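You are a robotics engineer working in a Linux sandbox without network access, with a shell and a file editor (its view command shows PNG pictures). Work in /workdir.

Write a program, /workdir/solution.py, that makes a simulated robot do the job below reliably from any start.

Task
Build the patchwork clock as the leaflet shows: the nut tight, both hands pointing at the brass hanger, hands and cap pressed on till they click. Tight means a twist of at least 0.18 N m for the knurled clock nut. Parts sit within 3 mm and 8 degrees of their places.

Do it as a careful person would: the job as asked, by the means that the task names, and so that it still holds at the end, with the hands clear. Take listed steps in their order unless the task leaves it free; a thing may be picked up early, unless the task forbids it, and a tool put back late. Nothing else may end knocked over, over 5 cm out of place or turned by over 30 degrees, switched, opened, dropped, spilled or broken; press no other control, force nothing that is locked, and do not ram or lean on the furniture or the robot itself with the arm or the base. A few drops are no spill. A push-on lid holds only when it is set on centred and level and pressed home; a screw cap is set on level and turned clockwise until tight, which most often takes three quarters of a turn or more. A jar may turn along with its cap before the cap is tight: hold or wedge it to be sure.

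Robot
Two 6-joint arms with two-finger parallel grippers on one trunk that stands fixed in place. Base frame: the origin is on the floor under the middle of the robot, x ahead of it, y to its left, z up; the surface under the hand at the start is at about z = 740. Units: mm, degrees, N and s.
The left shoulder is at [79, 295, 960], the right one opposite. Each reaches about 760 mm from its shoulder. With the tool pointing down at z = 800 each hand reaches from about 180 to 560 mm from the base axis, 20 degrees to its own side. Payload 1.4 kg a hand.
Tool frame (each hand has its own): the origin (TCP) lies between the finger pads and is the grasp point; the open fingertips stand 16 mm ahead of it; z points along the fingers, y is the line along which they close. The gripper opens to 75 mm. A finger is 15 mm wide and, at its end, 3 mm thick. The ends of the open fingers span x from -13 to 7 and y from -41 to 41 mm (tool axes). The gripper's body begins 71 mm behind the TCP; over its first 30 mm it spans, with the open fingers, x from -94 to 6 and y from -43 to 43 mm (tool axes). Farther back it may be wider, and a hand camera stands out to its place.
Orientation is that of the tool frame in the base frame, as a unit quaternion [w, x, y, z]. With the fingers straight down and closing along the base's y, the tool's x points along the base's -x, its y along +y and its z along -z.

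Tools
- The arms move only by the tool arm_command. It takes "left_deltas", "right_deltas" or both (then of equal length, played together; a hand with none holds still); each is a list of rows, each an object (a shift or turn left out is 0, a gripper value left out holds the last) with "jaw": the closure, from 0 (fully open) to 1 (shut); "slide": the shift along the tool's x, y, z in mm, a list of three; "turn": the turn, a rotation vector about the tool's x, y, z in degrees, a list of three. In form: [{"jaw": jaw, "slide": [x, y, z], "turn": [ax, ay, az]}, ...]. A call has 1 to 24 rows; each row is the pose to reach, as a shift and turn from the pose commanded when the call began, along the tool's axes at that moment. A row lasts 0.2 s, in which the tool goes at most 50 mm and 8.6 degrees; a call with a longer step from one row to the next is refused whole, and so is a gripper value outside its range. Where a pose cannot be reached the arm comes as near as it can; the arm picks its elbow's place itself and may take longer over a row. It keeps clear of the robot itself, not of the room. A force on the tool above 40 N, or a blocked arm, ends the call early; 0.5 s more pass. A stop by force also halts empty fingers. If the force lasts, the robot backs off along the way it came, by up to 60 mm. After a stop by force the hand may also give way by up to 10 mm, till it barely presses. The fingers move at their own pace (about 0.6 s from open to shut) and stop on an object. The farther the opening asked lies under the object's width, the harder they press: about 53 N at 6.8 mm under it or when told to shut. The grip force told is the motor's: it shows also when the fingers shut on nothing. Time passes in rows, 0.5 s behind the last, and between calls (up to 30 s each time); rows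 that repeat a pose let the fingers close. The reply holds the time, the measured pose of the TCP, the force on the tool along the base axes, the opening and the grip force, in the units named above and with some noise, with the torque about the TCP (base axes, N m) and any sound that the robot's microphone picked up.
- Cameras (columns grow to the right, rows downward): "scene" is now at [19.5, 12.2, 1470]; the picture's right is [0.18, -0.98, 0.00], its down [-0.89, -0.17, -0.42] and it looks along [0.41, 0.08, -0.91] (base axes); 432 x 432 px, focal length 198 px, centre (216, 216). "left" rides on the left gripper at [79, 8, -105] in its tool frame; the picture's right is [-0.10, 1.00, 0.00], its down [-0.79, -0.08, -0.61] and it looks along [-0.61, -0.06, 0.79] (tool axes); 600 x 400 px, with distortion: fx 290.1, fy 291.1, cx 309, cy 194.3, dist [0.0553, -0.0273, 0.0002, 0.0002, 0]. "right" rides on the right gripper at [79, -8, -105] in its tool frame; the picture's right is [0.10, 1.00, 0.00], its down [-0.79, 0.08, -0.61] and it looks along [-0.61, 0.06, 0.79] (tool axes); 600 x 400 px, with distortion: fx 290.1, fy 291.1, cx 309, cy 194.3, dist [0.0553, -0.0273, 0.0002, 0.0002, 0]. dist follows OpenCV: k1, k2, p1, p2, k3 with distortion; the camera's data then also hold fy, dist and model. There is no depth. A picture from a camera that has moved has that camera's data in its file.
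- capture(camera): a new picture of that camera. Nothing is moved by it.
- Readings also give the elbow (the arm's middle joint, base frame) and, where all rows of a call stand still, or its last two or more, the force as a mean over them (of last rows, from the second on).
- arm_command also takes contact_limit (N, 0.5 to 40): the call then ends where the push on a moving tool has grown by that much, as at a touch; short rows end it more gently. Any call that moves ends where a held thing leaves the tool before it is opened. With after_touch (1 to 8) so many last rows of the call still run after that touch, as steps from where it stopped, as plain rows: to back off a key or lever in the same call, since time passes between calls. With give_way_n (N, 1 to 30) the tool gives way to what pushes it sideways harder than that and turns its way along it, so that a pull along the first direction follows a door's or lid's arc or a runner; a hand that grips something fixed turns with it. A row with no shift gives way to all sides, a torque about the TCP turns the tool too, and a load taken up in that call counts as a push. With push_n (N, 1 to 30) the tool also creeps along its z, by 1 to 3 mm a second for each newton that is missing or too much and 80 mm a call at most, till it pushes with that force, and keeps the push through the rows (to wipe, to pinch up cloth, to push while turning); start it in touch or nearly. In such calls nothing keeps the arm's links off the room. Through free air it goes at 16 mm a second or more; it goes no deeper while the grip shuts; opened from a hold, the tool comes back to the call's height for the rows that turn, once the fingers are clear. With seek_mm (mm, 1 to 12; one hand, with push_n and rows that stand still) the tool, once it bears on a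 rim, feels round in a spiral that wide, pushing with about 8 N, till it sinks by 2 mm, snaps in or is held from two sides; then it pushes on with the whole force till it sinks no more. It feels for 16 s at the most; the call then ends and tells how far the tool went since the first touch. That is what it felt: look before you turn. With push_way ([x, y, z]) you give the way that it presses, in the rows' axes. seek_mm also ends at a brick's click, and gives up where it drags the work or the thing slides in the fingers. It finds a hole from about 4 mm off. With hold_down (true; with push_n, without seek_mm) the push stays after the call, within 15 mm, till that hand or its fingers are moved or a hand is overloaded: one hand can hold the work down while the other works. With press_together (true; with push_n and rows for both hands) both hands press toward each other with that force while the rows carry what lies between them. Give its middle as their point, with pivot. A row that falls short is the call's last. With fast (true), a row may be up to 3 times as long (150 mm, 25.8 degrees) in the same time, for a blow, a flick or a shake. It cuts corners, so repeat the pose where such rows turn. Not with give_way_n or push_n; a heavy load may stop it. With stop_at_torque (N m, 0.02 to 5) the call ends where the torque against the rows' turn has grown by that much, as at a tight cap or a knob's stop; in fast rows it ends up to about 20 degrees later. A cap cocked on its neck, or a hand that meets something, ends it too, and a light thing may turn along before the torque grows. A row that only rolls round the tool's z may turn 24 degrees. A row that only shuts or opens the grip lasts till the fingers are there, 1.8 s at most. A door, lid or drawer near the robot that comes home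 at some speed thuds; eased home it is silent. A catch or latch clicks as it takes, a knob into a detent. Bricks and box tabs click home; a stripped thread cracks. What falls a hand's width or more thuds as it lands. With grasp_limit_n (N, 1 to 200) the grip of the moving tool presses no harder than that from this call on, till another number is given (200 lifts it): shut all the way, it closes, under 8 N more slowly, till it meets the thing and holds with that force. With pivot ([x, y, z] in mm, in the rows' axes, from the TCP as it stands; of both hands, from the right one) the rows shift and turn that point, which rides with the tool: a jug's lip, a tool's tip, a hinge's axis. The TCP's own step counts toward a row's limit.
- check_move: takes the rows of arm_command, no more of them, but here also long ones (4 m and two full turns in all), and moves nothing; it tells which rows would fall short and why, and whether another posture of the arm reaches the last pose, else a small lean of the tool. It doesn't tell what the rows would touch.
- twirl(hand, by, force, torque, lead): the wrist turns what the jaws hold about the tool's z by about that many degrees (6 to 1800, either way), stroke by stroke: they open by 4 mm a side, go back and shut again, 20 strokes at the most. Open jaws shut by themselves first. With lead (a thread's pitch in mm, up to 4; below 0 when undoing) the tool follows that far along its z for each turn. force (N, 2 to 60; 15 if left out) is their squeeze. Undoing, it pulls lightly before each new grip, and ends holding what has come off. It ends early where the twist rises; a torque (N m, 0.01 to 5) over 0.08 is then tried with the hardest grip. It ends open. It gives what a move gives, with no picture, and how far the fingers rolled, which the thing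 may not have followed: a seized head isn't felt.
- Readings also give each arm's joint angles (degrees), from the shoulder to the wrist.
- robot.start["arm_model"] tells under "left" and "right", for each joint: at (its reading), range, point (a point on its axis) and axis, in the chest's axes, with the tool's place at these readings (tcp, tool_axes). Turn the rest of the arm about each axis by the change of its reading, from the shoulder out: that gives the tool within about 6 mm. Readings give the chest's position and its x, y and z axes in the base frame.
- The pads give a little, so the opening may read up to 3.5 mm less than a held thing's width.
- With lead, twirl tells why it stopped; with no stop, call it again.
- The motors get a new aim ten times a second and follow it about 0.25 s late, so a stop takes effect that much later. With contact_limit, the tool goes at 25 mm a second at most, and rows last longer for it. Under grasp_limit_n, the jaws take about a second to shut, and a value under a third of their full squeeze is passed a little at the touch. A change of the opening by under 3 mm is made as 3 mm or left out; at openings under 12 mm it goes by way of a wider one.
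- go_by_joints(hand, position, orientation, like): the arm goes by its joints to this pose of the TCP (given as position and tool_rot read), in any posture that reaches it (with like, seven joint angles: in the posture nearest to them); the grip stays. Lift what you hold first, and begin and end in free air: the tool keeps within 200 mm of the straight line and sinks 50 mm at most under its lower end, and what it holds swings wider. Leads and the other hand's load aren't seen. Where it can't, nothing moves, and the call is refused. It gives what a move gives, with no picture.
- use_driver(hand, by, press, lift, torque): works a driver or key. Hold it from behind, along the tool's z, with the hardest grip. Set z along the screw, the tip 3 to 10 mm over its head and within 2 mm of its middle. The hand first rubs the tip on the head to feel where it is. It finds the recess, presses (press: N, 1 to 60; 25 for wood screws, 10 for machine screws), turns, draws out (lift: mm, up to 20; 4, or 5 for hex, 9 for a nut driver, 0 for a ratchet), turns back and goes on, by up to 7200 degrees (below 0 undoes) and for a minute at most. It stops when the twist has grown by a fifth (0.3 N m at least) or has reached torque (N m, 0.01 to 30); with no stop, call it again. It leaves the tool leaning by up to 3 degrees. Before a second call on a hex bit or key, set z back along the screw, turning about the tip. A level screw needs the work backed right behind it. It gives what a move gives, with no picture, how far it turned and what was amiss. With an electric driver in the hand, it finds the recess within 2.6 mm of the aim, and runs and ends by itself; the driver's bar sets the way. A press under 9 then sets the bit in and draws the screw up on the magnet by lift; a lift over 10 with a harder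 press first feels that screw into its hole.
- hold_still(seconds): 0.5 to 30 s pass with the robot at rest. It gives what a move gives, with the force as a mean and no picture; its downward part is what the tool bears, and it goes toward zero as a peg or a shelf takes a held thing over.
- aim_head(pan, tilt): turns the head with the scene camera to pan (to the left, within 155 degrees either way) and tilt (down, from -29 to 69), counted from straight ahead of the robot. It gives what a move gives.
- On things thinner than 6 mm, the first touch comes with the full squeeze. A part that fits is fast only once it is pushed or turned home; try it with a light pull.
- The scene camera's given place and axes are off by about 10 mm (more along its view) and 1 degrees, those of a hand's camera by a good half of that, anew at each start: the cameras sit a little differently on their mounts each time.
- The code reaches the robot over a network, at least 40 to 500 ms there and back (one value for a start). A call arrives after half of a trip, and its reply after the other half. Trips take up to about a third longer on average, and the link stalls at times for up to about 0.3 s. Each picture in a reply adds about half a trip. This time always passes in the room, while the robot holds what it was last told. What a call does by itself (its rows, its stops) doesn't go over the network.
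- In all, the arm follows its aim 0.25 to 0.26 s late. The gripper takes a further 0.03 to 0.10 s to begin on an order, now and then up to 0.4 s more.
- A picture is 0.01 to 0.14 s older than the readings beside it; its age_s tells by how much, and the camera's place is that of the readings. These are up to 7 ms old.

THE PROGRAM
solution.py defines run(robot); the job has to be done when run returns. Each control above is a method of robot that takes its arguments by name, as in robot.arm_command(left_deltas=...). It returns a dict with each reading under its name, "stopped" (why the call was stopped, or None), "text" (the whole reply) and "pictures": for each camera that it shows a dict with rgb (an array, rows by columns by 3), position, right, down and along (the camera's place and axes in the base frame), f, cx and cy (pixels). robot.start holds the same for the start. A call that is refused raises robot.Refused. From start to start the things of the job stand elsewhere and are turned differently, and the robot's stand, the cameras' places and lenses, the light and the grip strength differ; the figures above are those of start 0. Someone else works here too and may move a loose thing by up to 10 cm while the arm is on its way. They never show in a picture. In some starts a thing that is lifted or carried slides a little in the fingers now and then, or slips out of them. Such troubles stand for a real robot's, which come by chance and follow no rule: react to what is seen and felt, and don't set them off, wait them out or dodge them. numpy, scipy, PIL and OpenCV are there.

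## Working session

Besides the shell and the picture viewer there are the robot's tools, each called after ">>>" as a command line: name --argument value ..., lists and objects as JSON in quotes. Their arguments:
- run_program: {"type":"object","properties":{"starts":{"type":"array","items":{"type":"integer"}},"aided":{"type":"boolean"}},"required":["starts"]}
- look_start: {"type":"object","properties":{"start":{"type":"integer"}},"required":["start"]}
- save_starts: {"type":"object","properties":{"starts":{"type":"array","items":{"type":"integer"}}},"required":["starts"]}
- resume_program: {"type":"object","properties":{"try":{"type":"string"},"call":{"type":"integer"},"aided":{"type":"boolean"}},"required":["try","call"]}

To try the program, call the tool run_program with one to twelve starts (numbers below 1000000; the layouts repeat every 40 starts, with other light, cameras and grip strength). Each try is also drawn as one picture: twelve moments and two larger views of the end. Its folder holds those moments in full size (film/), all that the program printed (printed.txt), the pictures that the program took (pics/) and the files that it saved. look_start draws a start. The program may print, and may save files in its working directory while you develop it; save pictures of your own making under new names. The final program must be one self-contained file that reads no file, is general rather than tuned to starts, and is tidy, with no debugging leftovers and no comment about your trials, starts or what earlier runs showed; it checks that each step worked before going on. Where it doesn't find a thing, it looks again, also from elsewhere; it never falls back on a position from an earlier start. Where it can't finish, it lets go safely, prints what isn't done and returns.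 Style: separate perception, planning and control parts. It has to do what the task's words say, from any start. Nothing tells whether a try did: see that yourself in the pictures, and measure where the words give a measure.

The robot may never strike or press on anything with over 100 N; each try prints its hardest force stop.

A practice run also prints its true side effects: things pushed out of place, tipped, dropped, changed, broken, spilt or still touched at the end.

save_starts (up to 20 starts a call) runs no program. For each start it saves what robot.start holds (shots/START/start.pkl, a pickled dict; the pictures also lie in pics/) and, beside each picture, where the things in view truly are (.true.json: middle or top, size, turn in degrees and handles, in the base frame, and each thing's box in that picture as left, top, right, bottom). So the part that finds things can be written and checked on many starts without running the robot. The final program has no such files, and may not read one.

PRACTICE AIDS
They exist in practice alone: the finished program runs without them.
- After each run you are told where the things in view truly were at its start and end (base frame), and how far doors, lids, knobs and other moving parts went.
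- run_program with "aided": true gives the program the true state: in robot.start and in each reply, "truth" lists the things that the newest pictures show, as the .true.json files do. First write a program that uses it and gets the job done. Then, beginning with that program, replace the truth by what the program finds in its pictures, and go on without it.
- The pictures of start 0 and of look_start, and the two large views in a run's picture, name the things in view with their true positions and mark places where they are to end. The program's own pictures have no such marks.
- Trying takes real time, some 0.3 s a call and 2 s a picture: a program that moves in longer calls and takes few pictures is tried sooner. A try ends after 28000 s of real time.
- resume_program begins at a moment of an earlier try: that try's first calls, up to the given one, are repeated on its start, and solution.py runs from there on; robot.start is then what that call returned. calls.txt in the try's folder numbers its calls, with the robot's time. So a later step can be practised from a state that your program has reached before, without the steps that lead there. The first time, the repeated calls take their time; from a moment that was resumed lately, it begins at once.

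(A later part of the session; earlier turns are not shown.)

```bash
cd /workdir && ls && wc -l src/*.py && df -h . | tail -1 && cat build.py main_all.py
```

```text
__pycache__
an1.py
an2.py
an3.py
an4.py
an5.py
an6.py
base0.py
base1.py
build.py
cal0.py
ctl0.py
dev.py
e1.py
e2.py
e3.py
e4.py
ed.py
ent.py
fails.py
fing0.py
fing1.py
fitplate.py
harness.py
hooks.py
kin0.py
lg
lint.py
main1.py
main2.py
main3.py
main4.py
main5.py
main_all.py
main_short.py
mkbench.py
mkhand.py
mkstock.py
mont.py
pics
probe.py
reach.py
runs
sf.py
shapefit.py
shots
show.py
solution.py
src
src_036
src_037
src_038
src_038b
start0
t1.py
t10.py
t11.py
t12.py
t13.py
t14.py
t15.py
t16.py
t2.py
t3.py
t4.py
t5.py
t6.py
t7.py
t8.py
t9.py
tb2.py
tb3.py
tbench.py
tcal.py
tcal2.py
tcov.py
tfar.py
tfar2.py
thand1.py
thold.py
tkin1.py
tkin2.py
tkin3.py
tkin4.py
tkin5.py
tl.py
tlag.py
tmask.py
tmed0.py
tmed1.py
tmisses.py
tmp
tnear.py
topt.py
tpl.py
tpl2.py
tpl3.py
tpl4.py
tplat.py
tplate.py
tplmove.py
trel.py
trev.py
tru.py
tseat.py
tseat2.py
tseat3.py
tseat4.py
tsight.py
tsp.py
tstock.py
tsure.py
tsz.py
ttrace.py
tyel.py
util.py
vis0.py
zoom.py
   219 src/a_geometry.py
   118 src/b_shapes.py
   679 src/c_perception.py
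   607 src/d_planning.py
   314 src/e_control.py
   815 src/f_task.py
  2752 total
/dev/vda        252G   15G   67G  18% /
#!/usr/bin/env python
"""build.py [main.py] [run:call ...]  ->  solution.py with the dev harness; 'final' -> the clean file"""
import sys,glob,base64,zlib,re
src=''.join(open(f).read() for f in sorted(glob.glob('/workdir/src/*.py')))
if sys.argv[1:]==['final']:
    open('/workdir/solution.py','w').write(src);sys.exit()
main=[a for a in sys.argv[1:] if a.endswith('.py')] or ['main_all.py'];states=[]
for a in sys.argv[1:]:
    if ':' in a:
        run,n=a.split(':');d='/workdir/runs/'+run
        clock=int(re.search(r'\[%s (\d+)s\] CHECKPOINT'%n,open(d+'/log.txt').read())[1])
        states.append((clock,int(n),base64.b64encode(zlib.compress(open(f'{d}/state_{n}.pkl','rb').read())).decode()))
open('/workdir/solution.py','w').write(src+open('/workdir/harness.py').read()+'STATES=%r\n'%states+open('/workdir/hooks.py').read()+open(main[0]).read())
LIMIT = 1700
def main(b):
    try:
        if not STATE: b.take_stock()
        b.build()
    except Trouble as e: print('stopping:', e)
    b.withdraw()
    print(b.report()[:60], b.scene.skews and {k.name[:4]: round(v, 1) for k, v in b.scene.skews.items()})
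    if b.scene.plate is not None:
        b.look_around(b.scene.level_plate.p, 2)
        b.withdraw()
```

```bash
cd /workdir && cat src/a_geometry.py src/b_shapes.py
```

```text
import itertools

import cv2
import numpy as np
from scipy.optimize import least_squares

# ======================================================================== geometry

UP = np.array([0.0, 0.0, 1.0])
TOOL_DOWN = np.diag([-1.0, 1.0, -1.0])


def rot_x(deg):
    c, s = np.cos(np.radians(deg)), np.sin(np.radians(deg))
    return np.array([[1, 0, 0], [0, c, -s], [0, s, c]])


def rot_y(deg):
    c, s = np.cos(np.radians(deg)), np.sin(np.radians(deg))
    return np.array([[c, 0, s], [0, 1, 0], [-s, 0, c]])


def rot_z(deg):
    c, s = np.cos(np.radians(deg)), np.sin(np.radians(deg))
    return np.array([[c, -s, 0], [s, c, 0], [0, 0, 1]])


def from_rotvec(deg):
    return cv2.Rodrigues(np.radians(np.asarray(deg, float)))[0]


def to_rotvec(R):
    axis = np.array([R[2, 1] - R[1, 2], R[0, 2] - R[2, 0], R[1, 0] - R[0, 1]]) / 2
    sine, cosine = np.linalg.norm(axis), (np.trace(R) - 1) / 2
    if sine < 1e-4 and cosine < 0:
        return np.degrees(cv2.Rodrigues(R)[0].ravel())
    return axis * np.degrees(np.arctan2(sine, cosine)) / max(sine, 1e-12)


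def from_quaternion(quat):
    w, *v = np.asarray(quat, float) / np.linalg.norm(quat)
    K = np.array([[0, -v[2], v[1]], [v[2], 0, -v[0]], [-v[1], v[0], 0]])
    return np.eye(3) + 2 * w * K + 2 * K @ K


def to_quaternion(R):
    turn = np.radians(to_rotvec(R))
    angle = np.linalg.norm(turn)
    return [float(np.cos(angle / 2)), *map(float, turn * np.sin(angle / 2) / max(angle, 1e-12))]


def nearest_rotation(M):
    u, _, v = np.linalg.svd(M)
    return u @ v


def wrap(deg):
    return (deg + 180.0) % 360.0 - 180.0


def unit(v):
    return v / np.linalg.norm(v)


def bearing(v):
    return float(np.degrees(np.arctan2(v[1], v[0])))


def flat_distance(a, b):
    return float(np.hypot(a[0] - b[0], a[1] - b[1]))


class Pose:
    """A rigid frame: origin p (mm) and axes R (columns) in its parent frame."""

    def __init__(self, p=(0, 0, 0), R=None):
        self.p = np.array(p, float)
        self.R = np.eye(3) if R is None else R

    def __matmul__(self, other):
        return Pose(self.p + self.R @ other.p, self.R @ other.R)

    def __call__(self, points):
        return np.asarray(points, float) @ self.R.T + self.p

    def inverse(self):
        return Pose(-self.R.T @ self.p, self.R.T)

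    def shifted(self, offset):
        return Pose(self.p + offset, self.R)

    def raised(self, height):
        return self.shifted(UP * height)

    def nudged(self, step):
        """Shifted by step[:3] and turned about its own origin by step[3:], in the parent's axes."""
        return Pose(self.p + step[:3], from_rotvec(step[3:]) @ self.R)

    def swung(self, point, angle):
        """Turned about the upright through one of its own points."""
        return Pose(self(point), rot_z(angle) @ self.R) @ Pose(-np.asarray(point, float))

    def step_to(self, other):
        return np.r_[other.p - self.p, to_rotvec(other.R @ self.R.T)]

    @property
    def yaw(self):
        return bearing(self.R[:, 0])

    @property
    def tilt(self):
        return float(np.degrees(np.arccos(np.clip(self.R[2, 2], -1, 1))))


def level_pose(p, yaw):
    return Pose(p, rot_z(yaw))


class Kinematics:
    """Closed-form kinematics of one arm. Joints: base, shoulder, elbow, wrist pitch, wrist yaw, roll.

    offsets: the true joint angles less the readings. The readings of the tool's place are right at one pose.
    """

    SHOULDER_OUT = 20.0
    UPPER_ARM = 264.0
    FOREARM = np.array([245.0, 0.0, 60.0])
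    WRIST = 74.0
    HAND = np.array([166.3, 0.0, -44.0])
    FLANGE_TO_TOOL = np.array([[0.0, 0, 1], [0, 1, 0], [-1, 0, 0]])
    FOOT_TILT = -1.1
    USUAL_OFFSETS = np.array([0, 1.1, 0, 0, 0, 0])
    OFFSET_SPREADS = np.array([0.5, 0.35, 0.45, 2.5, 1.5, 2.8])

    def __init__(self, side, offsets=USUAL_OFFSETS):
        self.sign = 1 if side == "right" else -1
        self.base = np.array([60.0, -300.0 * self.sign, 960.0])
        self.low = np.array([-148.0, -88, -62, -88, -88, -118])    # the elbow is kept from straightening
        self.high = np.array([148.0, 118, 85, 88, 88, 118])
        self.offsets, self.foot = offsets, Pose()
        trusted, tilt = Pose([400, self.base[1], 860], TOOL_DOWN), rot_y(self.FOOT_TILT)
        self.foot = Pose(trusted.p - tilt @ self.forward(self.inverse(trusted) + offsets).p, tilt)

    def joints_from_reading(self, angles):
        s = self.sign
        return np.array([s * angles[0], angles[1], angles[3] - 90, angles[4], s * (90 - angles[5]), s * angles[6]])

    def reading_from_joints(self, q):
        s = self.sign
        return [float(v) for v in (s * q[0], q[1], 0, q[2] + 90, q[3], 90 - s * q[4], s * q[5])]

    def chain(self, q):
        """The tool's pose, and a point and the direction of each joint's axis."""
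        R1 = rot_z(q[0])
        R2 = R1 @ rot_y(q[1])
        R3 = R2 @ rot_y(q[2])
        R4 = R3 @ rot_y(q[3])
        R5 = R4 @ rot_z(q[4])
        R6 = R5 @ rot_x(q[5])
        shoulder = self.base + R1[:, 0] * self.SHOULDER_OUT
        elbow = shoulder + R2[:, 2] * self.UPPER_ARM
        pitch = elbow + R3 @ self.FOREARM
        wrist = pitch + R4[:, 0] * self.WRIST
        points = np.array([self.base, shoulder, elbow, pitch, wrist, wrist])
        axes = np.array([UP, R1[:, 1], R1[:, 1], R1[:, 1], R4[:, 2], R5[:, 0]])
        return self.foot @ Pose(wrist + R6 @ self.HAND, R6 @ self.FLANGE_TO_TOOL), self.foot(points), axes @ self.foot.R.T

    def forward(self, q):
        return self.chain(q)[0]

    def mirroring(self, q):
        """The tool's pose when this arm stands as the left one would with these joints, or as its mirror image."""
        return self.forward(np.array(q) * [-self.sign, 1, 1, 1, -self.sign, -self.sign])

    def as_read(self, reading):
        """The tool's pose as the robot reckons it from readings or commands of the joints."""
        return self.foot.inverse() @ self.forward(reading)

    def jacobian(self, q, point=None):
        """Shift of a point on the tool (mm) and turn of the tool (degrees) for each degree of each joint."""
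        tool, points, axes = self.chain(q)
        point = tool.p if point is None else point
        return np.vstack([np.cross(axes, point - points).T * np.pi / 180, axes.T])

    def inverse(self, tool):
        """The joints for a pose, whatever their ranges; the arm is stretched out toward a pose beyond its reach."""
        tool = self.foot.inverse() @ tool
        flange = tool.R @ self.FLANGE_TO_TOOL.T
        wrist = tool.p - flange @ self.HAND - self.base
        q1 = bearing(wrist)
        M = rot_z(-q1) @ flange
        pitch = np.arctan2(-M[2, 0], M[0, 0])
        x = np.hypot(wrist[0], wrist[1]) - self.SHOULDER_OUT - self.WRIST * np.cos(pitch)
        z = wrist[2] + self.WRIST * np.sin(pitch)
        a, b = self.UPPER_ARM, np.hypot(*self.FOREARM[::2])
        span = min(max(np.hypot(x, z), 40), a + b - 0.1)
        q2 = np.arctan2(x, z) - np.arccos((a * a + span * span - b * b) / (2 * a * span))
        q3 = np.pi - np.arccos((a * a + b * b - span * span) / (2 * a * b)) - np.arctan2(*self.FOREARM[::2])
        q5, q6 = np.arcsin(min(max(M[1, 0], -1), 1)), np.arctan2(-M[1, 2], M[1, 1])
        return np.r_[q1, np.degrees([q2, q3, pitch - q2 - q3, q5, q6])]

    def margin(self, q):
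        """Degrees left to the nearest end of a joint's range."""
        return float(min((q - self.offsets - self.low).min(), (self.high + self.offsets - q).min()))

    def nearest(self, tool, point):
        """Joints for a pose; where it is out of reach, the tool leans so that the point on it keeps its place."""
        q, low, high = self.inverse(tool), self.low + self.offsets + 3, self.high + self.offsets - 3
        if self.margin(q) >= 3:
            return q
        q, weight = np.clip(q, low, high), np.array([1, 1, 1, 0.15, 0.15, 0.15])
        for _ in range(15):
            now = self.forward(q)
            error = np.r_[tool(point) - now(point), to_rotvec(tool.R @ now.R.T)] * weight
            J = self.jacobian(q, now(point)) * weight[:, None]
            pull = J.T @ error
            J[:, ((q <= low) & (pull < 0)) | ((q >= high) & (pull > 0))] = 0
            q = np.clip(q + np.clip(np.linalg.solve(J.T @ J + 0.01 * np.eye(6), J.T @ error), -8, 8), low, high)
        return q


# ======================================================================== the kit and the gripper


def prism(outline, bottom, top):
    outline = np.asarray(outline, float)
    return np.vstack([np.c_[outline, np.full(len(outline), float(z))] for z in (bottom, top)])


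def mirrored(half):
    return list(half) + [(x, -y) for x, y in reversed(half) if y]


def circle(radius, corners=24):
    a = np.arange(corners) * 2 * np.pi / corners
    return radius * np.c_[np.cos(a), np.sin(a)]


def cylinder(radius, bottom, top, corners=24):
    return prism(circle(radius, corners), bottom, top)


class Kind:
    """A sort of part, as convex solids. Its frame lies in its underside, x toward a wide end or a point."""

    def __init__(self, name, colour, solids, hole=0.0, count=1):
        self.name, self.colour, self.solids, self.hole, self.count = name, colour, solids, hole, count
        points = np.vstack(solids)
        self.height = float(points[:, 2].max())
        self.radius = float(np.hypot(points[:, 0], points[:, 1]).max())
        self.is_petal, self.is_hand = name.endswith("petal"), name.endswith("hand")
        self.is_round = not (self.is_petal or self.is_hand)
        self.depth_spread = 1.5 if self.is_petal else 0.1       # only a large outline tells how far away it is
        self.middle = np.array([0.35 * self.radius if self.is_hand else 4.0 * self.is_petal, 0, self.height / 2])

    def overturned(self, pose):
        """The pose with the same outline and the other side up."""
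        return pose @ Pose(UP * (10.5 if self.is_petal else self.height), rot_x(180))

    def at(self, pose):
        return [pose(solid) for solid in self.solids]


PETAL_OUTLINE = np.array(mirrored([(-29.45, 5.8), (18.7, 18.65), (23.4, 16.9), (27.2, 11.7), (29.45, 3.8)]))
PETAL_BODY = np.vstack([prism(PETAL_OUTLINE, 0, 10.5), prism(0.4 * PETAL_OUTLINE, 11.5, 12)])
PETAL_COLOURS = ("red", "yellow", "green", "blue", "purple", "pink")
PETALS = [Kind(colour + " petal", colour, [PETAL_BODY], count=2) for colour in PETAL_COLOURS]
HUB = cylinder(9.0, 0, 6.2)
MEDALLION = Kind("medallion", "cream", [cylinder(28.0, 0, 8, 36)], hole=5.3)
NUT = Kind("nut", "brass", [cylinder(12.6, 0, 8)], hole=5.2)
HOUR_HAND = Kind("hour hand", "black", [HUB, prism(mirrored([(7, 3.05), (35, 6), (50, 0)]), 0.6, 2)], hole=3.55)
MINUTE_HAND = Kind("minute hand", "black", [HUB, prism(mirrored([(7, 3.0), (53.3, 4), (76, 0)]), 0.6, 2)], hole=2.55)
CAP = Kind("cap", "orange", [np.vstack([cylinder(7.3, 0, 8), cylinder(3.6, 9.2, 9.5, 12)])], hole=1.5)
FASTENERS = [NUT, HOUR_HAND, MINUTE_HAND, CAP]
KINDS = [*PETALS, MEDALLION, *FASTENERS]            # in the leaflet's order

# The plate's frame lies in its face, at the shaft, with x toward the hanger.
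TABLE_HEIGHT = 740.0
FACE_HEIGHT = TABLE_HEIGHT + 23.5
PLATE_RADIUS = 94.0
PLATE_DISC = np.vstack([cylinder(PLATE_RADIUS, -6.8, -0.9, 96), cylinder(PLATE_RADIUS - 0.9, -7.7, 0, 96)])
HANGER = prism(mirrored([(90, 11), (113, 11), (118.5, 9.5), (122.5, 5.5), (124, 0)]), -5.5, -2.5)
RIB_HEIGHT = 5.4
RIBS = [prism(mirrored([(47.45, 2), (66.8, 2)]), 0, RIB_HEIGHT) @ rot_z(-30 * hour).T for hour in range(12)]
PETAL_SEATS = [level_pose(rot_z(-30 * hour)[:, 0] * 53.5, -30 * hour) for hour in range(12)]
SHAFT_STEPS = [(1.2, 50.5), (2.25, 45.5), (3.25, 37.5), (4.9, 28.7)]        # the radius and the top of each
SHAFT = [cylinder(radius, 0, top, 12) for radius, top in SHAFT_STEPS]
SHAFT_HEIGHT = SHAFT_STEPS[0][1]
SEATS = {kind: PETAL_SEATS[hour::6] for hour, kind in enumerate(PETALS)}
SEATS.update({kind: [Pose([0, 0, height])] for kind, height in (
    (MEDALLION, 12.0), (NUT, 20.0), (HOUR_HAND, 30.0), (MINUTE_HAND, 38.0), (CAP, 46.0))})
TAPE = [prism([(-12, y), (12, y), (12, y + 40), (-12, y + 40)], 0, 0.5) for y in range(-800, 800, 40)]
FREE_DROPS = {MEDALLION: 12.0, NUT: 24.7, HOUR_HAND: 31.5, MINUTE_HAND: 40.0, CAP: 47.0}   # how low each goes by itself

# One finger in tool axes, y counted from its pad: the edges that the hand camera sees, and its bulk.
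FINGER_EDGES = np.array([[5.64, 17.05, -34.5], [5.61, 12.05, -22.5], [5.45, 7.67, -11.6], [5.44, 2.73, 15.86],
                         [4.54, 0.34, 16.03], [-5.62, 0.28, 15.94], [-18.41, 0.25, 1.66], [-28.4, 0.92, -9.5],
                         [-49.51, 2.18, -34.5]])
FINGER_SOLIDS = [np.array([[5.5, 0, 16], [5.5, 2.8, 16], [-5.6, 0, 16], [-5.6, 2.8, 16],
                           [5.5, 0, -11.6], [5.5, 7.7, -11.6], [-30, 0, -11.6], [-30, 7.7, -11.6]]),
                 np.array([[5.5, 0, -11.6], [5.5, 7.7, -11.6], [-30, 0, -11.6], [-30, 7.7, -11.6],
                           [6, 0, -72], [6, 34, -62], [6, 34, -72], [-82, 0, -72], [-82, 24, -72]])]
PAD_OUTLINE = np.array([[5.5, 0, -11.6], [5.5, 0, 16], [-5.6, 0, 16], [-30, 0, -11.6]])
PALM = prism(mirrored([(-94, 48), (10, 48)]), -100, -63)
CAMERA_BODY = np.array([[x, y, z] for y in (-30, 30) for x, z in ((62, -118), (96, -92), (110, -110), (76, -136))])
# What the robot keeps apart: points of the hand, each with its least distance to the platform and to the arm's foot.
HAND_SPHERES = np.array([[x, side * y, z, platform, foot] for side in (-1, 1) for x, y, z, platform, foot in (
    (95, 12, -122, 15, 62), (-6, 34, 0, 25, 64), (-1, 53, -54, 19, 81), (-85, 50, -59, 22, 84), (-42, 16, -65, 57, 116))])
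KEEP_OUT_MIDDLE, KEEP_OUT_HALF_SIZE = np.array([0, 0, 823.5]), np.array([157, 427, 30.5])
PLATFORM_FRONT, PLATFORM_END, PLATFORM_HEIGHTS = 167.0, 420.0, (793.5, 854.0)      # the black slab under the arms
FINGERTIP = np.array([0.0, 0.0, 16.0])
FULL_OPENING = 75.0


def finger_points(points, opening):
    """The given points of a finger, for both fingers, in tool axes."""
    return [(points + [0, opening / 2, 0]) * [1, side, 1] for side in (-1, 1)]


def gripper_solids(opening):
    return [PALM] + [solid for piece in FINGER_SOLIDS for solid in finger_points(piece, opening)]


def filled(solid, steps):
    """Points on the straight lines between all corners of a convex solid."""
    a, b = np.triu_indices(len(solid), 1)
    points = np.linspace(solid[a], solid[b], steps).reshape(-1, 3)
    return np.unique(np.round(points / 1.5), axis=0) * 1.5


HAND_CORNERS = np.vstack([CAMERA_BODY, *gripper_solids(FULL_OPENING)])
FINGER_CLOUD = np.vstack([FINGER_SOLIDS[0], filled(FINGER_SOLIDS[0], 7), filled(FINGER_SOLIDS[1], 7)])
BODY_CLOUD = np.vstack([filled(PALM, 5), filled(CAMERA_BODY, 4)])


def gripper_cloud(opening):
    return np.vstack([BODY_CLOUD, *finger_points(FINGER_CLOUD, opening)])
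```

```bash
cd /workdir && sed -n 1,340p src/c_perception.py
```

```text
# ======================================================================== perception

# colour: hue, hue tolerance, least saturation, least and greatest value, all relative to the bare table
COLOURS = {"red": (0, 10, 0.36, 0.10, 9), "yellow": (51, 12, 0.42, 0.25, 9), "green": (116, 32, 0.26, 0.05, 9),
           "blue": (221, 20, 0.20, 0.10, 9), "purple": (269, 22, 0.22, 0.10, 9), "pink": (336, 14, 0.13, 0.15, 9),
           "brass": (35, 12, 0.55, 0.08, 1.2), "orange": (19, 10, 0.45, 0.08, 9), "wood": (39, 17, 0.14, 0.35, 9),
           "cream": (48, 28, 0.045, 0.80, 9)}


def ramp(x, middle, width):
    return np.clip((x - middle) / width + 0.5, 0, 1)


def sample(image, uv):
    uv = np.asarray(uv, np.float32)
    return cv2.remap(image, uv[..., 0], uv[..., 1], cv2.INTER_LINEAR, borderMode=cv2.BORDER_REPLICATE)


def fill_hulls(outlines, shape):
    out = np.zeros(shape, np.uint8)
    for uv in outlines:
        cv2.fillConvexPoly(out, cv2.convexHull(np.round(np.clip(uv, -3000, 3000) * 8).astype(np.int32)), 1, shift=3)
    return out


def table_colour(rgb, guess=None):
    """The colour of the bare table: the commonest light grey in the picture."""
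    pixels = rgb[:260:4, ::4].reshape(-1, 3).astype(float) + 1
    white = np.ones(3) if guess is None else guess / guess.mean()
    for tolerance in ((0.22, 0.10, 0.05) if guess is None else (0.07,)):
        balanced = pixels / white
        grey = pixels[(np.ptp(balanced, axis=1) < tolerance * balanced.max(1)) & (balanced.min(1) > 75)]
        if len(grey) < 150:
            return np.full(3, 190.0) if guess is None else guess
        colour = np.median(grey, axis=0)
        white = colour / colour.mean()
    return colour


class View:
    """A hand camera's picture, with the joint readings and the poses of the tool and the camera."""

    def __init__(self, picture, reading, tool, mount, opening, white):
        self.fx, self.fy = picture["f"], picture.get("fy", picture["f"])
        self.cx, self.cy = picture["cx"], picture["cy"]
        self.dist = np.array(picture.get("dist", np.zeros(5)), float)
        self.picture, self.raw = picture, picture["rgb"]
        self.size = np.array(self.raw.shape[1::-1])
        self.reading, self.opening = reading, opening
        level = table_colour(self.raw, white).mean() / white.mean()
        self.rgb = (self.raw / (white * level)).astype(np.float32)
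        self.hsv = cv2.cvtColor(cv2.GaussianBlur(self.rgb, (0, 0), 0.6), cv2.COLOR_RGB2HSV)
        self.place(tool, mount)

    def place(self, tool, mount):
        self.tool, self.camera = tool, tool @ mount
        pixels = np.stack(np.meshgrid(*(np.arange(1.5, size, 4) for size in self.size)), -1)
        spots = [self.on_plane(pixels, min(height, self.camera.p[2])) for height in PLATFORM_HEIGHTS]
        beyond = np.min([np.maximum(s[:, 0] - PLATFORM_FRONT, abs(s[:, 1]) - PLATFORM_END) for s in spots], axis=0)
        beyond = cv2.resize(beyond.reshape(len(pixels), -1), self.raw.shape[1::-1])
        patches = cv2.connectedComponents(((self.likeness("black") > 0.5) & (beyond < 18)).astype(np.uint8))[1]
        joined = np.isin(patches, patches[beyond < -10]) & (patches > 0)
        self.platform = (beyond < -10) | (cv2.dilate(joined.astype(np.uint8), np.ones((5, 5))) > 0)

    def local(self, points):
        return (np.asarray(points, float) - self.camera.p) @ self.camera.R

    def lens(self, X):
        """Pixels of points given in the camera's axes."""
        depth = np.maximum(X[..., 2], 5.0)
        x, y = X[..., 0] / depth, X[..., 1] / depth
        r2 = np.minimum(x * x + y * y, 2.2)
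        k1, k2, p1, p2, k3 = self.dist
        gain = 1 + r2 * (k1 + r2 * (k2 + r2 * k3))
        return np.stack([self.fx * (x * gain + 2 * p1 * x * y + p2 * (r2 + 2 * x * x)) + self.cx,
                         self.fy * (y * gain + p1 * (r2 + 2 * y * y) + 2 * p2 * x * y) + self.cy], -1)

    def project(self, points):
        return self.lens(self.local(points))

    def rays(self, uv):
        matrix = np.array([[self.fx, 0, self.cx], [0, self.fy, self.cy], [0, 0, 1]])
        flat = cv2.undistortPoints(np.asarray(uv, float).reshape(-1, 1, 2), matrix, self.dist).reshape(-1, 2)
        return np.c_[flat, np.ones(len(flat))] @ self.camera.R.T

    def on_plane(self, uv, height):
        """Where the rays of these pixels meet a level plane; far away for rays that miss it."""
        rays = self.rays(uv)
        return self.camera.p + rays * ((height - self.camera.p[2]) / np.minimum(rays[:, 2:], -0.02))

    def inside(self, uv, border=4):
        return np.all((uv > border) & (uv < self.size - 1 - border), axis=-1)

    def mask(self, solids, grow=0):
        """The pixels that convex solids, given in the room's frame, cover."""
        out = fill_hulls([self.project(solid) for solid in solids], self.raw.shape[:2])
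        if grow:
            out = cv2.dilate(out, cv2.getStructuringElement(cv2.MORPH_ELLIPSE, (2 * grow + 1,) * 2))
        return out > 0

    def hidden(self, solids=(), grow=3):
        """The pixels behind the robot's platform, the gripper or the given solids."""
        return self.platform | self.mask([self.tool(s) for s in gripper_solids(self.opening)] + list(solids), grow)

    def covered(self, mask, uv):
        ij = np.clip(np.round(uv).astype(int), 0, self.size - 1)
        return mask[ij[..., 1], ij[..., 0]]

    def likeness(self, colour):
        """For each pixel, from 0 to 1, how much it looks like this colour."""
        hue, saturation, value = np.moveaxis(self.hsv, 2, 0)
        if colour in ("black", "blacker than shade"):
            light = ramp(value, 0.48, 0.3) if colour == "black" else ramp(np.log(value + 0.02), -1.2, 2.0)
            return (1 - light) * (1 - ramp(saturation * value, 0.13, 0.08))
        if colour == "dark":
            around = cv2.blur(cv2.morphologyEx(value, cv2.MORPH_CLOSE, np.ones((35, 35))), (15, 15))
            return 1 - ramp(value / (around + 0.01), 0.62, 0.6)
        centre, tolerance, least, darkest, lightest = COLOURS[colour]
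        like = ramp(tolerance - abs(wrap(hue - centre)), 0, 0.6 * tolerance) * ramp(saturation, least, 0.7 * least)
        like *= ramp(value, darkest, 0.1) * (1 - ramp(value, lightest, 0.2))
        if colour == "cream":
            like *= 1 - ramp(saturation, 0.25, 0.06)
        return like


def outline_samples(view, solid, pose, spacing):
    """Points along a convex solid's outline in the picture: in its own frame, as pixels, and outward normals."""
    X = view.local(pose(solid))
    flat = X[:, :2] / np.maximum(X[:, 2:], 5.0) * view.fx
    corners = cv2.convexHull(flat.astype(np.float32), returnPoints=False, clockwise=False).ravel()
    ring = np.r_[corners, corners[0]]
    run = np.r_[0, np.cumsum(np.linalg.norm(np.diff(flat[ring], axis=0), axis=1))]
    at = np.linspace(0, run[-1], int(np.clip(run[-1] / spacing, 8, 250)), endpoint=False) + 0.3
    edge = np.clip(np.searchsorted(run, at) - 1, 0, len(corners) - 1)
    along = solid[ring[edge + 1]] - solid[ring[edge]]
    points = solid[ring[edge]] + along * ((at - run[edge]) / (np.diff(run)[edge] + 1e-9))[:, None]
    uv = view.project(pose(points))
    tangent = view.project(pose(points + 0.01 * along)) - uv
    tangent /= np.linalg.norm(tangent, axis=1, keepdims=True) + 1e-12
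    return points, uv, np.c_[tangent[:, 1], -tangent[:, 0]]


def find_edges(view, likeness, uv, normals, reach):
    """How far along each normal the likeness ends (pixels), and whether it clearly does; with none, any edge will do."""
    step = 0.25
    offsets = np.arange(-reach - 2, reach + 2 + step, step)
    path = uv[:, None] + normals[:, None] * offsets[None, :, None]
    colour = sample(view.rgb, path)
    slope = np.linalg.norm(colour[:, 11:-5] - colour[:, 5:-11], axis=2)
    if likeness is None:
        fall = worth = np.ones_like(slope)
    else:
        like = sample(likeness, path)
        fall = like[:, :-16] - like[:, 16:]
        worth = np.maximum(fall, 0) * (1.1 - like[:, 16:]) ** 2
    offsets = offsets[8:-8]
    best = (worth * slope * (1 - 0.3 * abs(offsets) / reach)).argmax(1)
    rows = np.arange(len(uv))
    peak = slope[rows, best]
    weight = np.maximum(slope - 0.6 * peak[:, None], 0) * (abs(offsets - offsets[best][:, None]) < 1.3)
    shift = (weight * offsets).sum(1) / (weight.sum(1) + 1e-9)
    return shift, (fall[rows, best] > 0.24) & (peak > 0.04) & (best > 0) & (best < len(offsets) - 1)


class Feature:
    """A convex solid whose outline shows against a different colour, unless the given pixels hide it."""

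    def __init__(self, solid, likeness, hidden, spacing=2.5):
        self.solid, self.likeness, self.hidden, self.spacing = solid, likeness, hidden, spacing


class Fit:
    """A fitted pose, the share of the visible outline that agrees with it, and how firmly it is fixed."""

    def __init__(self, pose, agreement=0.0, points=0, visible=0.0, information=None):
        self.pose, self.agreement, self.points, self.visible = pose, agreement, points, visible
        self.information = np.zeros((6, 6)) if information is None else information


def match_outlines(view, features_at, pose, reach):
    """Model points, the edge pixels found for them, their normals, and the counts in view and in all."""
    found, in_view, total = [], 0, 0
    for feature in features_at(pose):
        points, uv, normals = outline_samples(view, feature.solid, pose, feature.spacing)
        total += len(uv)
        keep = view.inside(uv) & ~view.covered(feature.hidden, uv)
        if not keep.any():
            continue
        points, uv, normals = points[keep], uv[keep], normals[keep]
        in_view += len(uv)
        shift, clear = find_edges(view, feature.likeness, uv, normals, reach)
        edges = uv + normals * shift[:, None]
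        clear &= ~view.covered(feature.hidden, edges)
        found.append(np.c_[points, edges, normals][clear])
    found = np.vstack(found) if found else np.zeros((0, 7))
    return found[:, :3], found[:, 3:5], found[:, 5:], in_view, total


def fit_outlines(view, features_at, start, spread, reaches=(6, 3, 2), axes=np.eye(3)):
    """Refines a pose until the features' outlines lie on the picture's edges.

    spread: how far it may lie from the start, as three shifts (mm) and three turns (degrees) along the axes.
    """
    pixel_noise = 0.7
    both = np.kron(np.eye(2), axes)
    stiffness = both @ np.diag(1 / np.square(spread)) @ both.T
    pose, fit = start, Fit(start)
    for reach in reaches:
        points, edges, normals, in_view, total = match_outlines(view, features_at, pose, reach)
        if len(points) < 6:
            return Fit(pose, visible=in_view / max(total, 1))

        def misfit(trial):
            return ((view.project(trial(points)) - edges) * normals).sum(1)

        for scale in (reach / 2, reach / 3, reach / 4):
            error = misfit(pose)
            J = np.column_stack([(misfit(pose.nudged(0.02 * axis)) - error) / 0.02 for axis in np.eye(6)])
            weight = 1 / (1 + (error / scale) ** 2) / pixel_noise ** 2
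            information = J.T @ (J * weight[:, None])
            pull = J.T @ (weight * error) + stiffness @ start.step_to(pose)
            pose = pose.nudged(-np.linalg.solve(information + stiffness, pull))
        agreeing = int((abs(misfit(pose)) < 0.9).sum())
        fit = Fit(pose, agreeing / in_view, agreeing, in_view / total, information)
    return fit


def part_features(view, kind, hidden):
    """A function that lists the outlines of a part at a given pose."""
    if kind is MEDALLION:
        foot, face = (cylinder(kind.radius, height, height, 36) for height in (0, kind.height))
        hole = Feature(cylinder(kind.hole, kind.height, kind.height, 16), view.likeness("dark"), hidden, 1.2)
        return lambda pose: [hole, Feature(face, None, hidden, 3.5),
                             Feature(foot, None, hidden | view.mask([pose(face)], 2), 3.5)]
    like = view.likeness("blacker than shade" if kind.is_hand else kind.colour)

    def features_at(pose):
        if len(kind.solids) == 1:
            return [Feature(kind.solids[0], like, hidden, 2.5 if kind.is_petal else 1.5)]
        hub, blade = kind.solids
        return [Feature(hub, like, hidden | view.mask([pose(blade)], 2), 1.2),
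                Feature(blade, like, hidden | view.mask([pose(hub)], 2))]
    return features_at


def fit_part(view, kind, start, spread, behind=(), reaches=(6, 3, 2), axes=np.eye(3)):
    """Fits a part near a given pose; behind: solids that may hide some of it."""
    return fit_outlines(view, part_features(view, kind, view.hidden(behind, 2)), start, spread, reaches, axes)


def apparent_shift(view, solid, pose, other):
    """How far apart (mm, across the line of sight) a solid's corners show in two poses."""
    pixels = np.sqrt(np.square(view.project(pose(solid)) - view.project(other(solid))).sum(1).mean())
    return float(pixels * view.local(pose.p)[2] / view.fx)


def seated_pose(view, kind, pose, behind):
    """A part's pose if the picture shows it in the given one, a hand perhaps a little turned; else None."""
    starts = [pose @ level_pose([0, 0, 0], yaw) for yaw in (range(-24, 25, 6) if kind.is_hand else [0])]
    fit = max((fit_part(view, kind, start, [1.5, 1.5, 1.5, 3, 3, 3], behind, (8, 4, 2)) for start in starts),
              key=lambda fit: fit.points * fit.agreement)
    if kind.is_petal:                                   # its pattern may have drawn the outline away
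        close = fit_part(view, kind, pose, [0.3, 0.3, 0.3, 0.5, 0.5, 0.5], behind, (2, 2))
        fit = close if close.agreement > 0.6 * fit.agreement else fit
    seen = Pose(fit.pose.p, pose.R) if kind.is_hand else fit.pose
    return fit.pose if fit.agreement > 0.45 and apparent_shift(view, kind.solids[0], pose, seen) < 2.6 else None


def fit_plate(view, start, spread, built=(), others=(), reaches=(6, 3, 2)):
    """Fits the plate by its rim, hanger, bare ribs and seated petals.

    built: the kinds and seats of the parts on it; others: solids in the room that may hide some of it.
    """
    petals = [(kind, seat) for kind, seat in built if kind.is_petal]
    petals.sort(key=lambda petal: np.linalg.norm(start(petal[1].p) - view.camera.p))
    middle = SHAFT + [solid for kind, seat in built if not kind.is_petal for solid in kind.at(seat)]
    like = {colour: view.likeness(colour) for colour in {"wood", "dark", "brass"} | {k.colour for k, _ in petals}}

    def features_at(pose):
        hidden = view.hidden([pose(solid) for solid in middle] + list(others))
        features = []
        for kind, seat in petals:
            features.append(Feature(seat(PETAL_BODY), like[kind.colour], hidden, 5))
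            hidden = hidden | view.mask([pose(seat(PETAL_BODY))], 2)
        return features + [Feature(rib, like["dark"], hidden) for rib in RIBS] + [
            Feature(PLATE_DISC, like["wood"], hidden | view.mask([pose(HANGER)], 3), 5),
            Feature(HANGER, like["brass"], hidden | view.mask([pose(PLATE_DISC)], 3), 4)]
    return fit_outlines(view, features_at, start, spread, reaches)


def refit_plate(view, level, built, others=()):
    """Fits a plate that may have been nudged since it was last seen in this level pose."""
    fits = []
    for shift in ([0, 0, 0], [12, 0, 0], [-12, 0, 0], [0, 12, 0], [0, -12, 0]):
        fits.append(fit_plate(view, level.shifted(shift), [5, 5, 4, 0.5, 0.5, 1.5], built, others, (24, 12, 6, 3, 2)))
        if fits[-1].agreement > 0.6:
            break
    return max(fits, key=lambda fit: fit.agreement)


def find_plate(view, around, reach, built=()):
    """Looks for the plate within reach of a point: a coloured disc on the bare table, then its turn."""
    cell, hidden = 4.0, view.hidden()
    steps = np.arange(-reach - 120, reach + 121, cell)
    grid = np.stack(np.meshgrid(around[0] + steps, around[1] + steps, [FACE_HEIGHT], indexing="ij"), -1)[:, :, 0]

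    def evidence(image, points):
        uv = view.project(points)
        seen = view.inside(uv) & ~view.covered(hidden, uv)
        return (2 * sample(image, uv.reshape(-1, uv.shape[-2], 2)).reshape(seen.shape) - 1) * seen

    radius = np.hypot(*np.meshgrid(*[np.arange(-120, 121, cell)] * 2))
    pattern = ((radius > 35) & (radius < 90)) - 1.3 * ((radius > 101) & (radius < 120))
    scores = cv2.matchTemplate(evidence(ramp(view.hsv[..., 1], 0.14, 0.08), grid).astype(np.float32),
                               pattern.astype(np.float32), cv2.TM_CCORR) / abs(pattern).sum()
    marks = [("brass", np.array([[x, y, -2] for x in (103, 110, 117) for y in (-7, 7)]))]
    for rib, seat in zip(RIBS, PETAL_SEATS):
        seated = [kind.colour for kind, place in built if place is seat]
        marks.append((seated[0], seat([[0, 0, 11], [15, 0, 11]])) if seated
                     else ("dark", seat([[-1, 0, 4], [9, 0, 4]])))
    like = {colour: cv2.GaussianBlur(view.likeness(colour), (0, 0), 1.5) for colour, _ in marks}
    shifts = np.array([[x, y, 0] for x in range(-9, 10, 3) for y in range(-9, 10, 3)])
    turns = np.array([rot_z(yaw) for yaw in range(0, 360, 3)])
    best = None
    for _ in range(3):
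        row, column = np.unravel_index(scores.argmax(), scores.shape)
        if scores[row, column] < 0.25:
            break
        scores[max(row - 15, 0):row + 15, max(column - 15, 0):column + 15] = -1
        middles = grid[row + 30, column + 30] + shifts
        votes = sum(evidence(like[colour], middles[:, None, None] + points @ turns.transpose(0, 2, 1)).sum(2)
                    for colour, points in marks)
        shift, turn = np.unravel_index(votes.argmax(), votes.shape)
        fit = fit_plate(view, Pose(middles[shift], turns[turn]), [20, 20, 20, 5, 5, 5], built, (), (8, 5, 3, 2))
        if fit.agreement > 0.55 and fit.visible > 0.3 and (best is None or fit.points > best.points):
            best = fit
    return best
```

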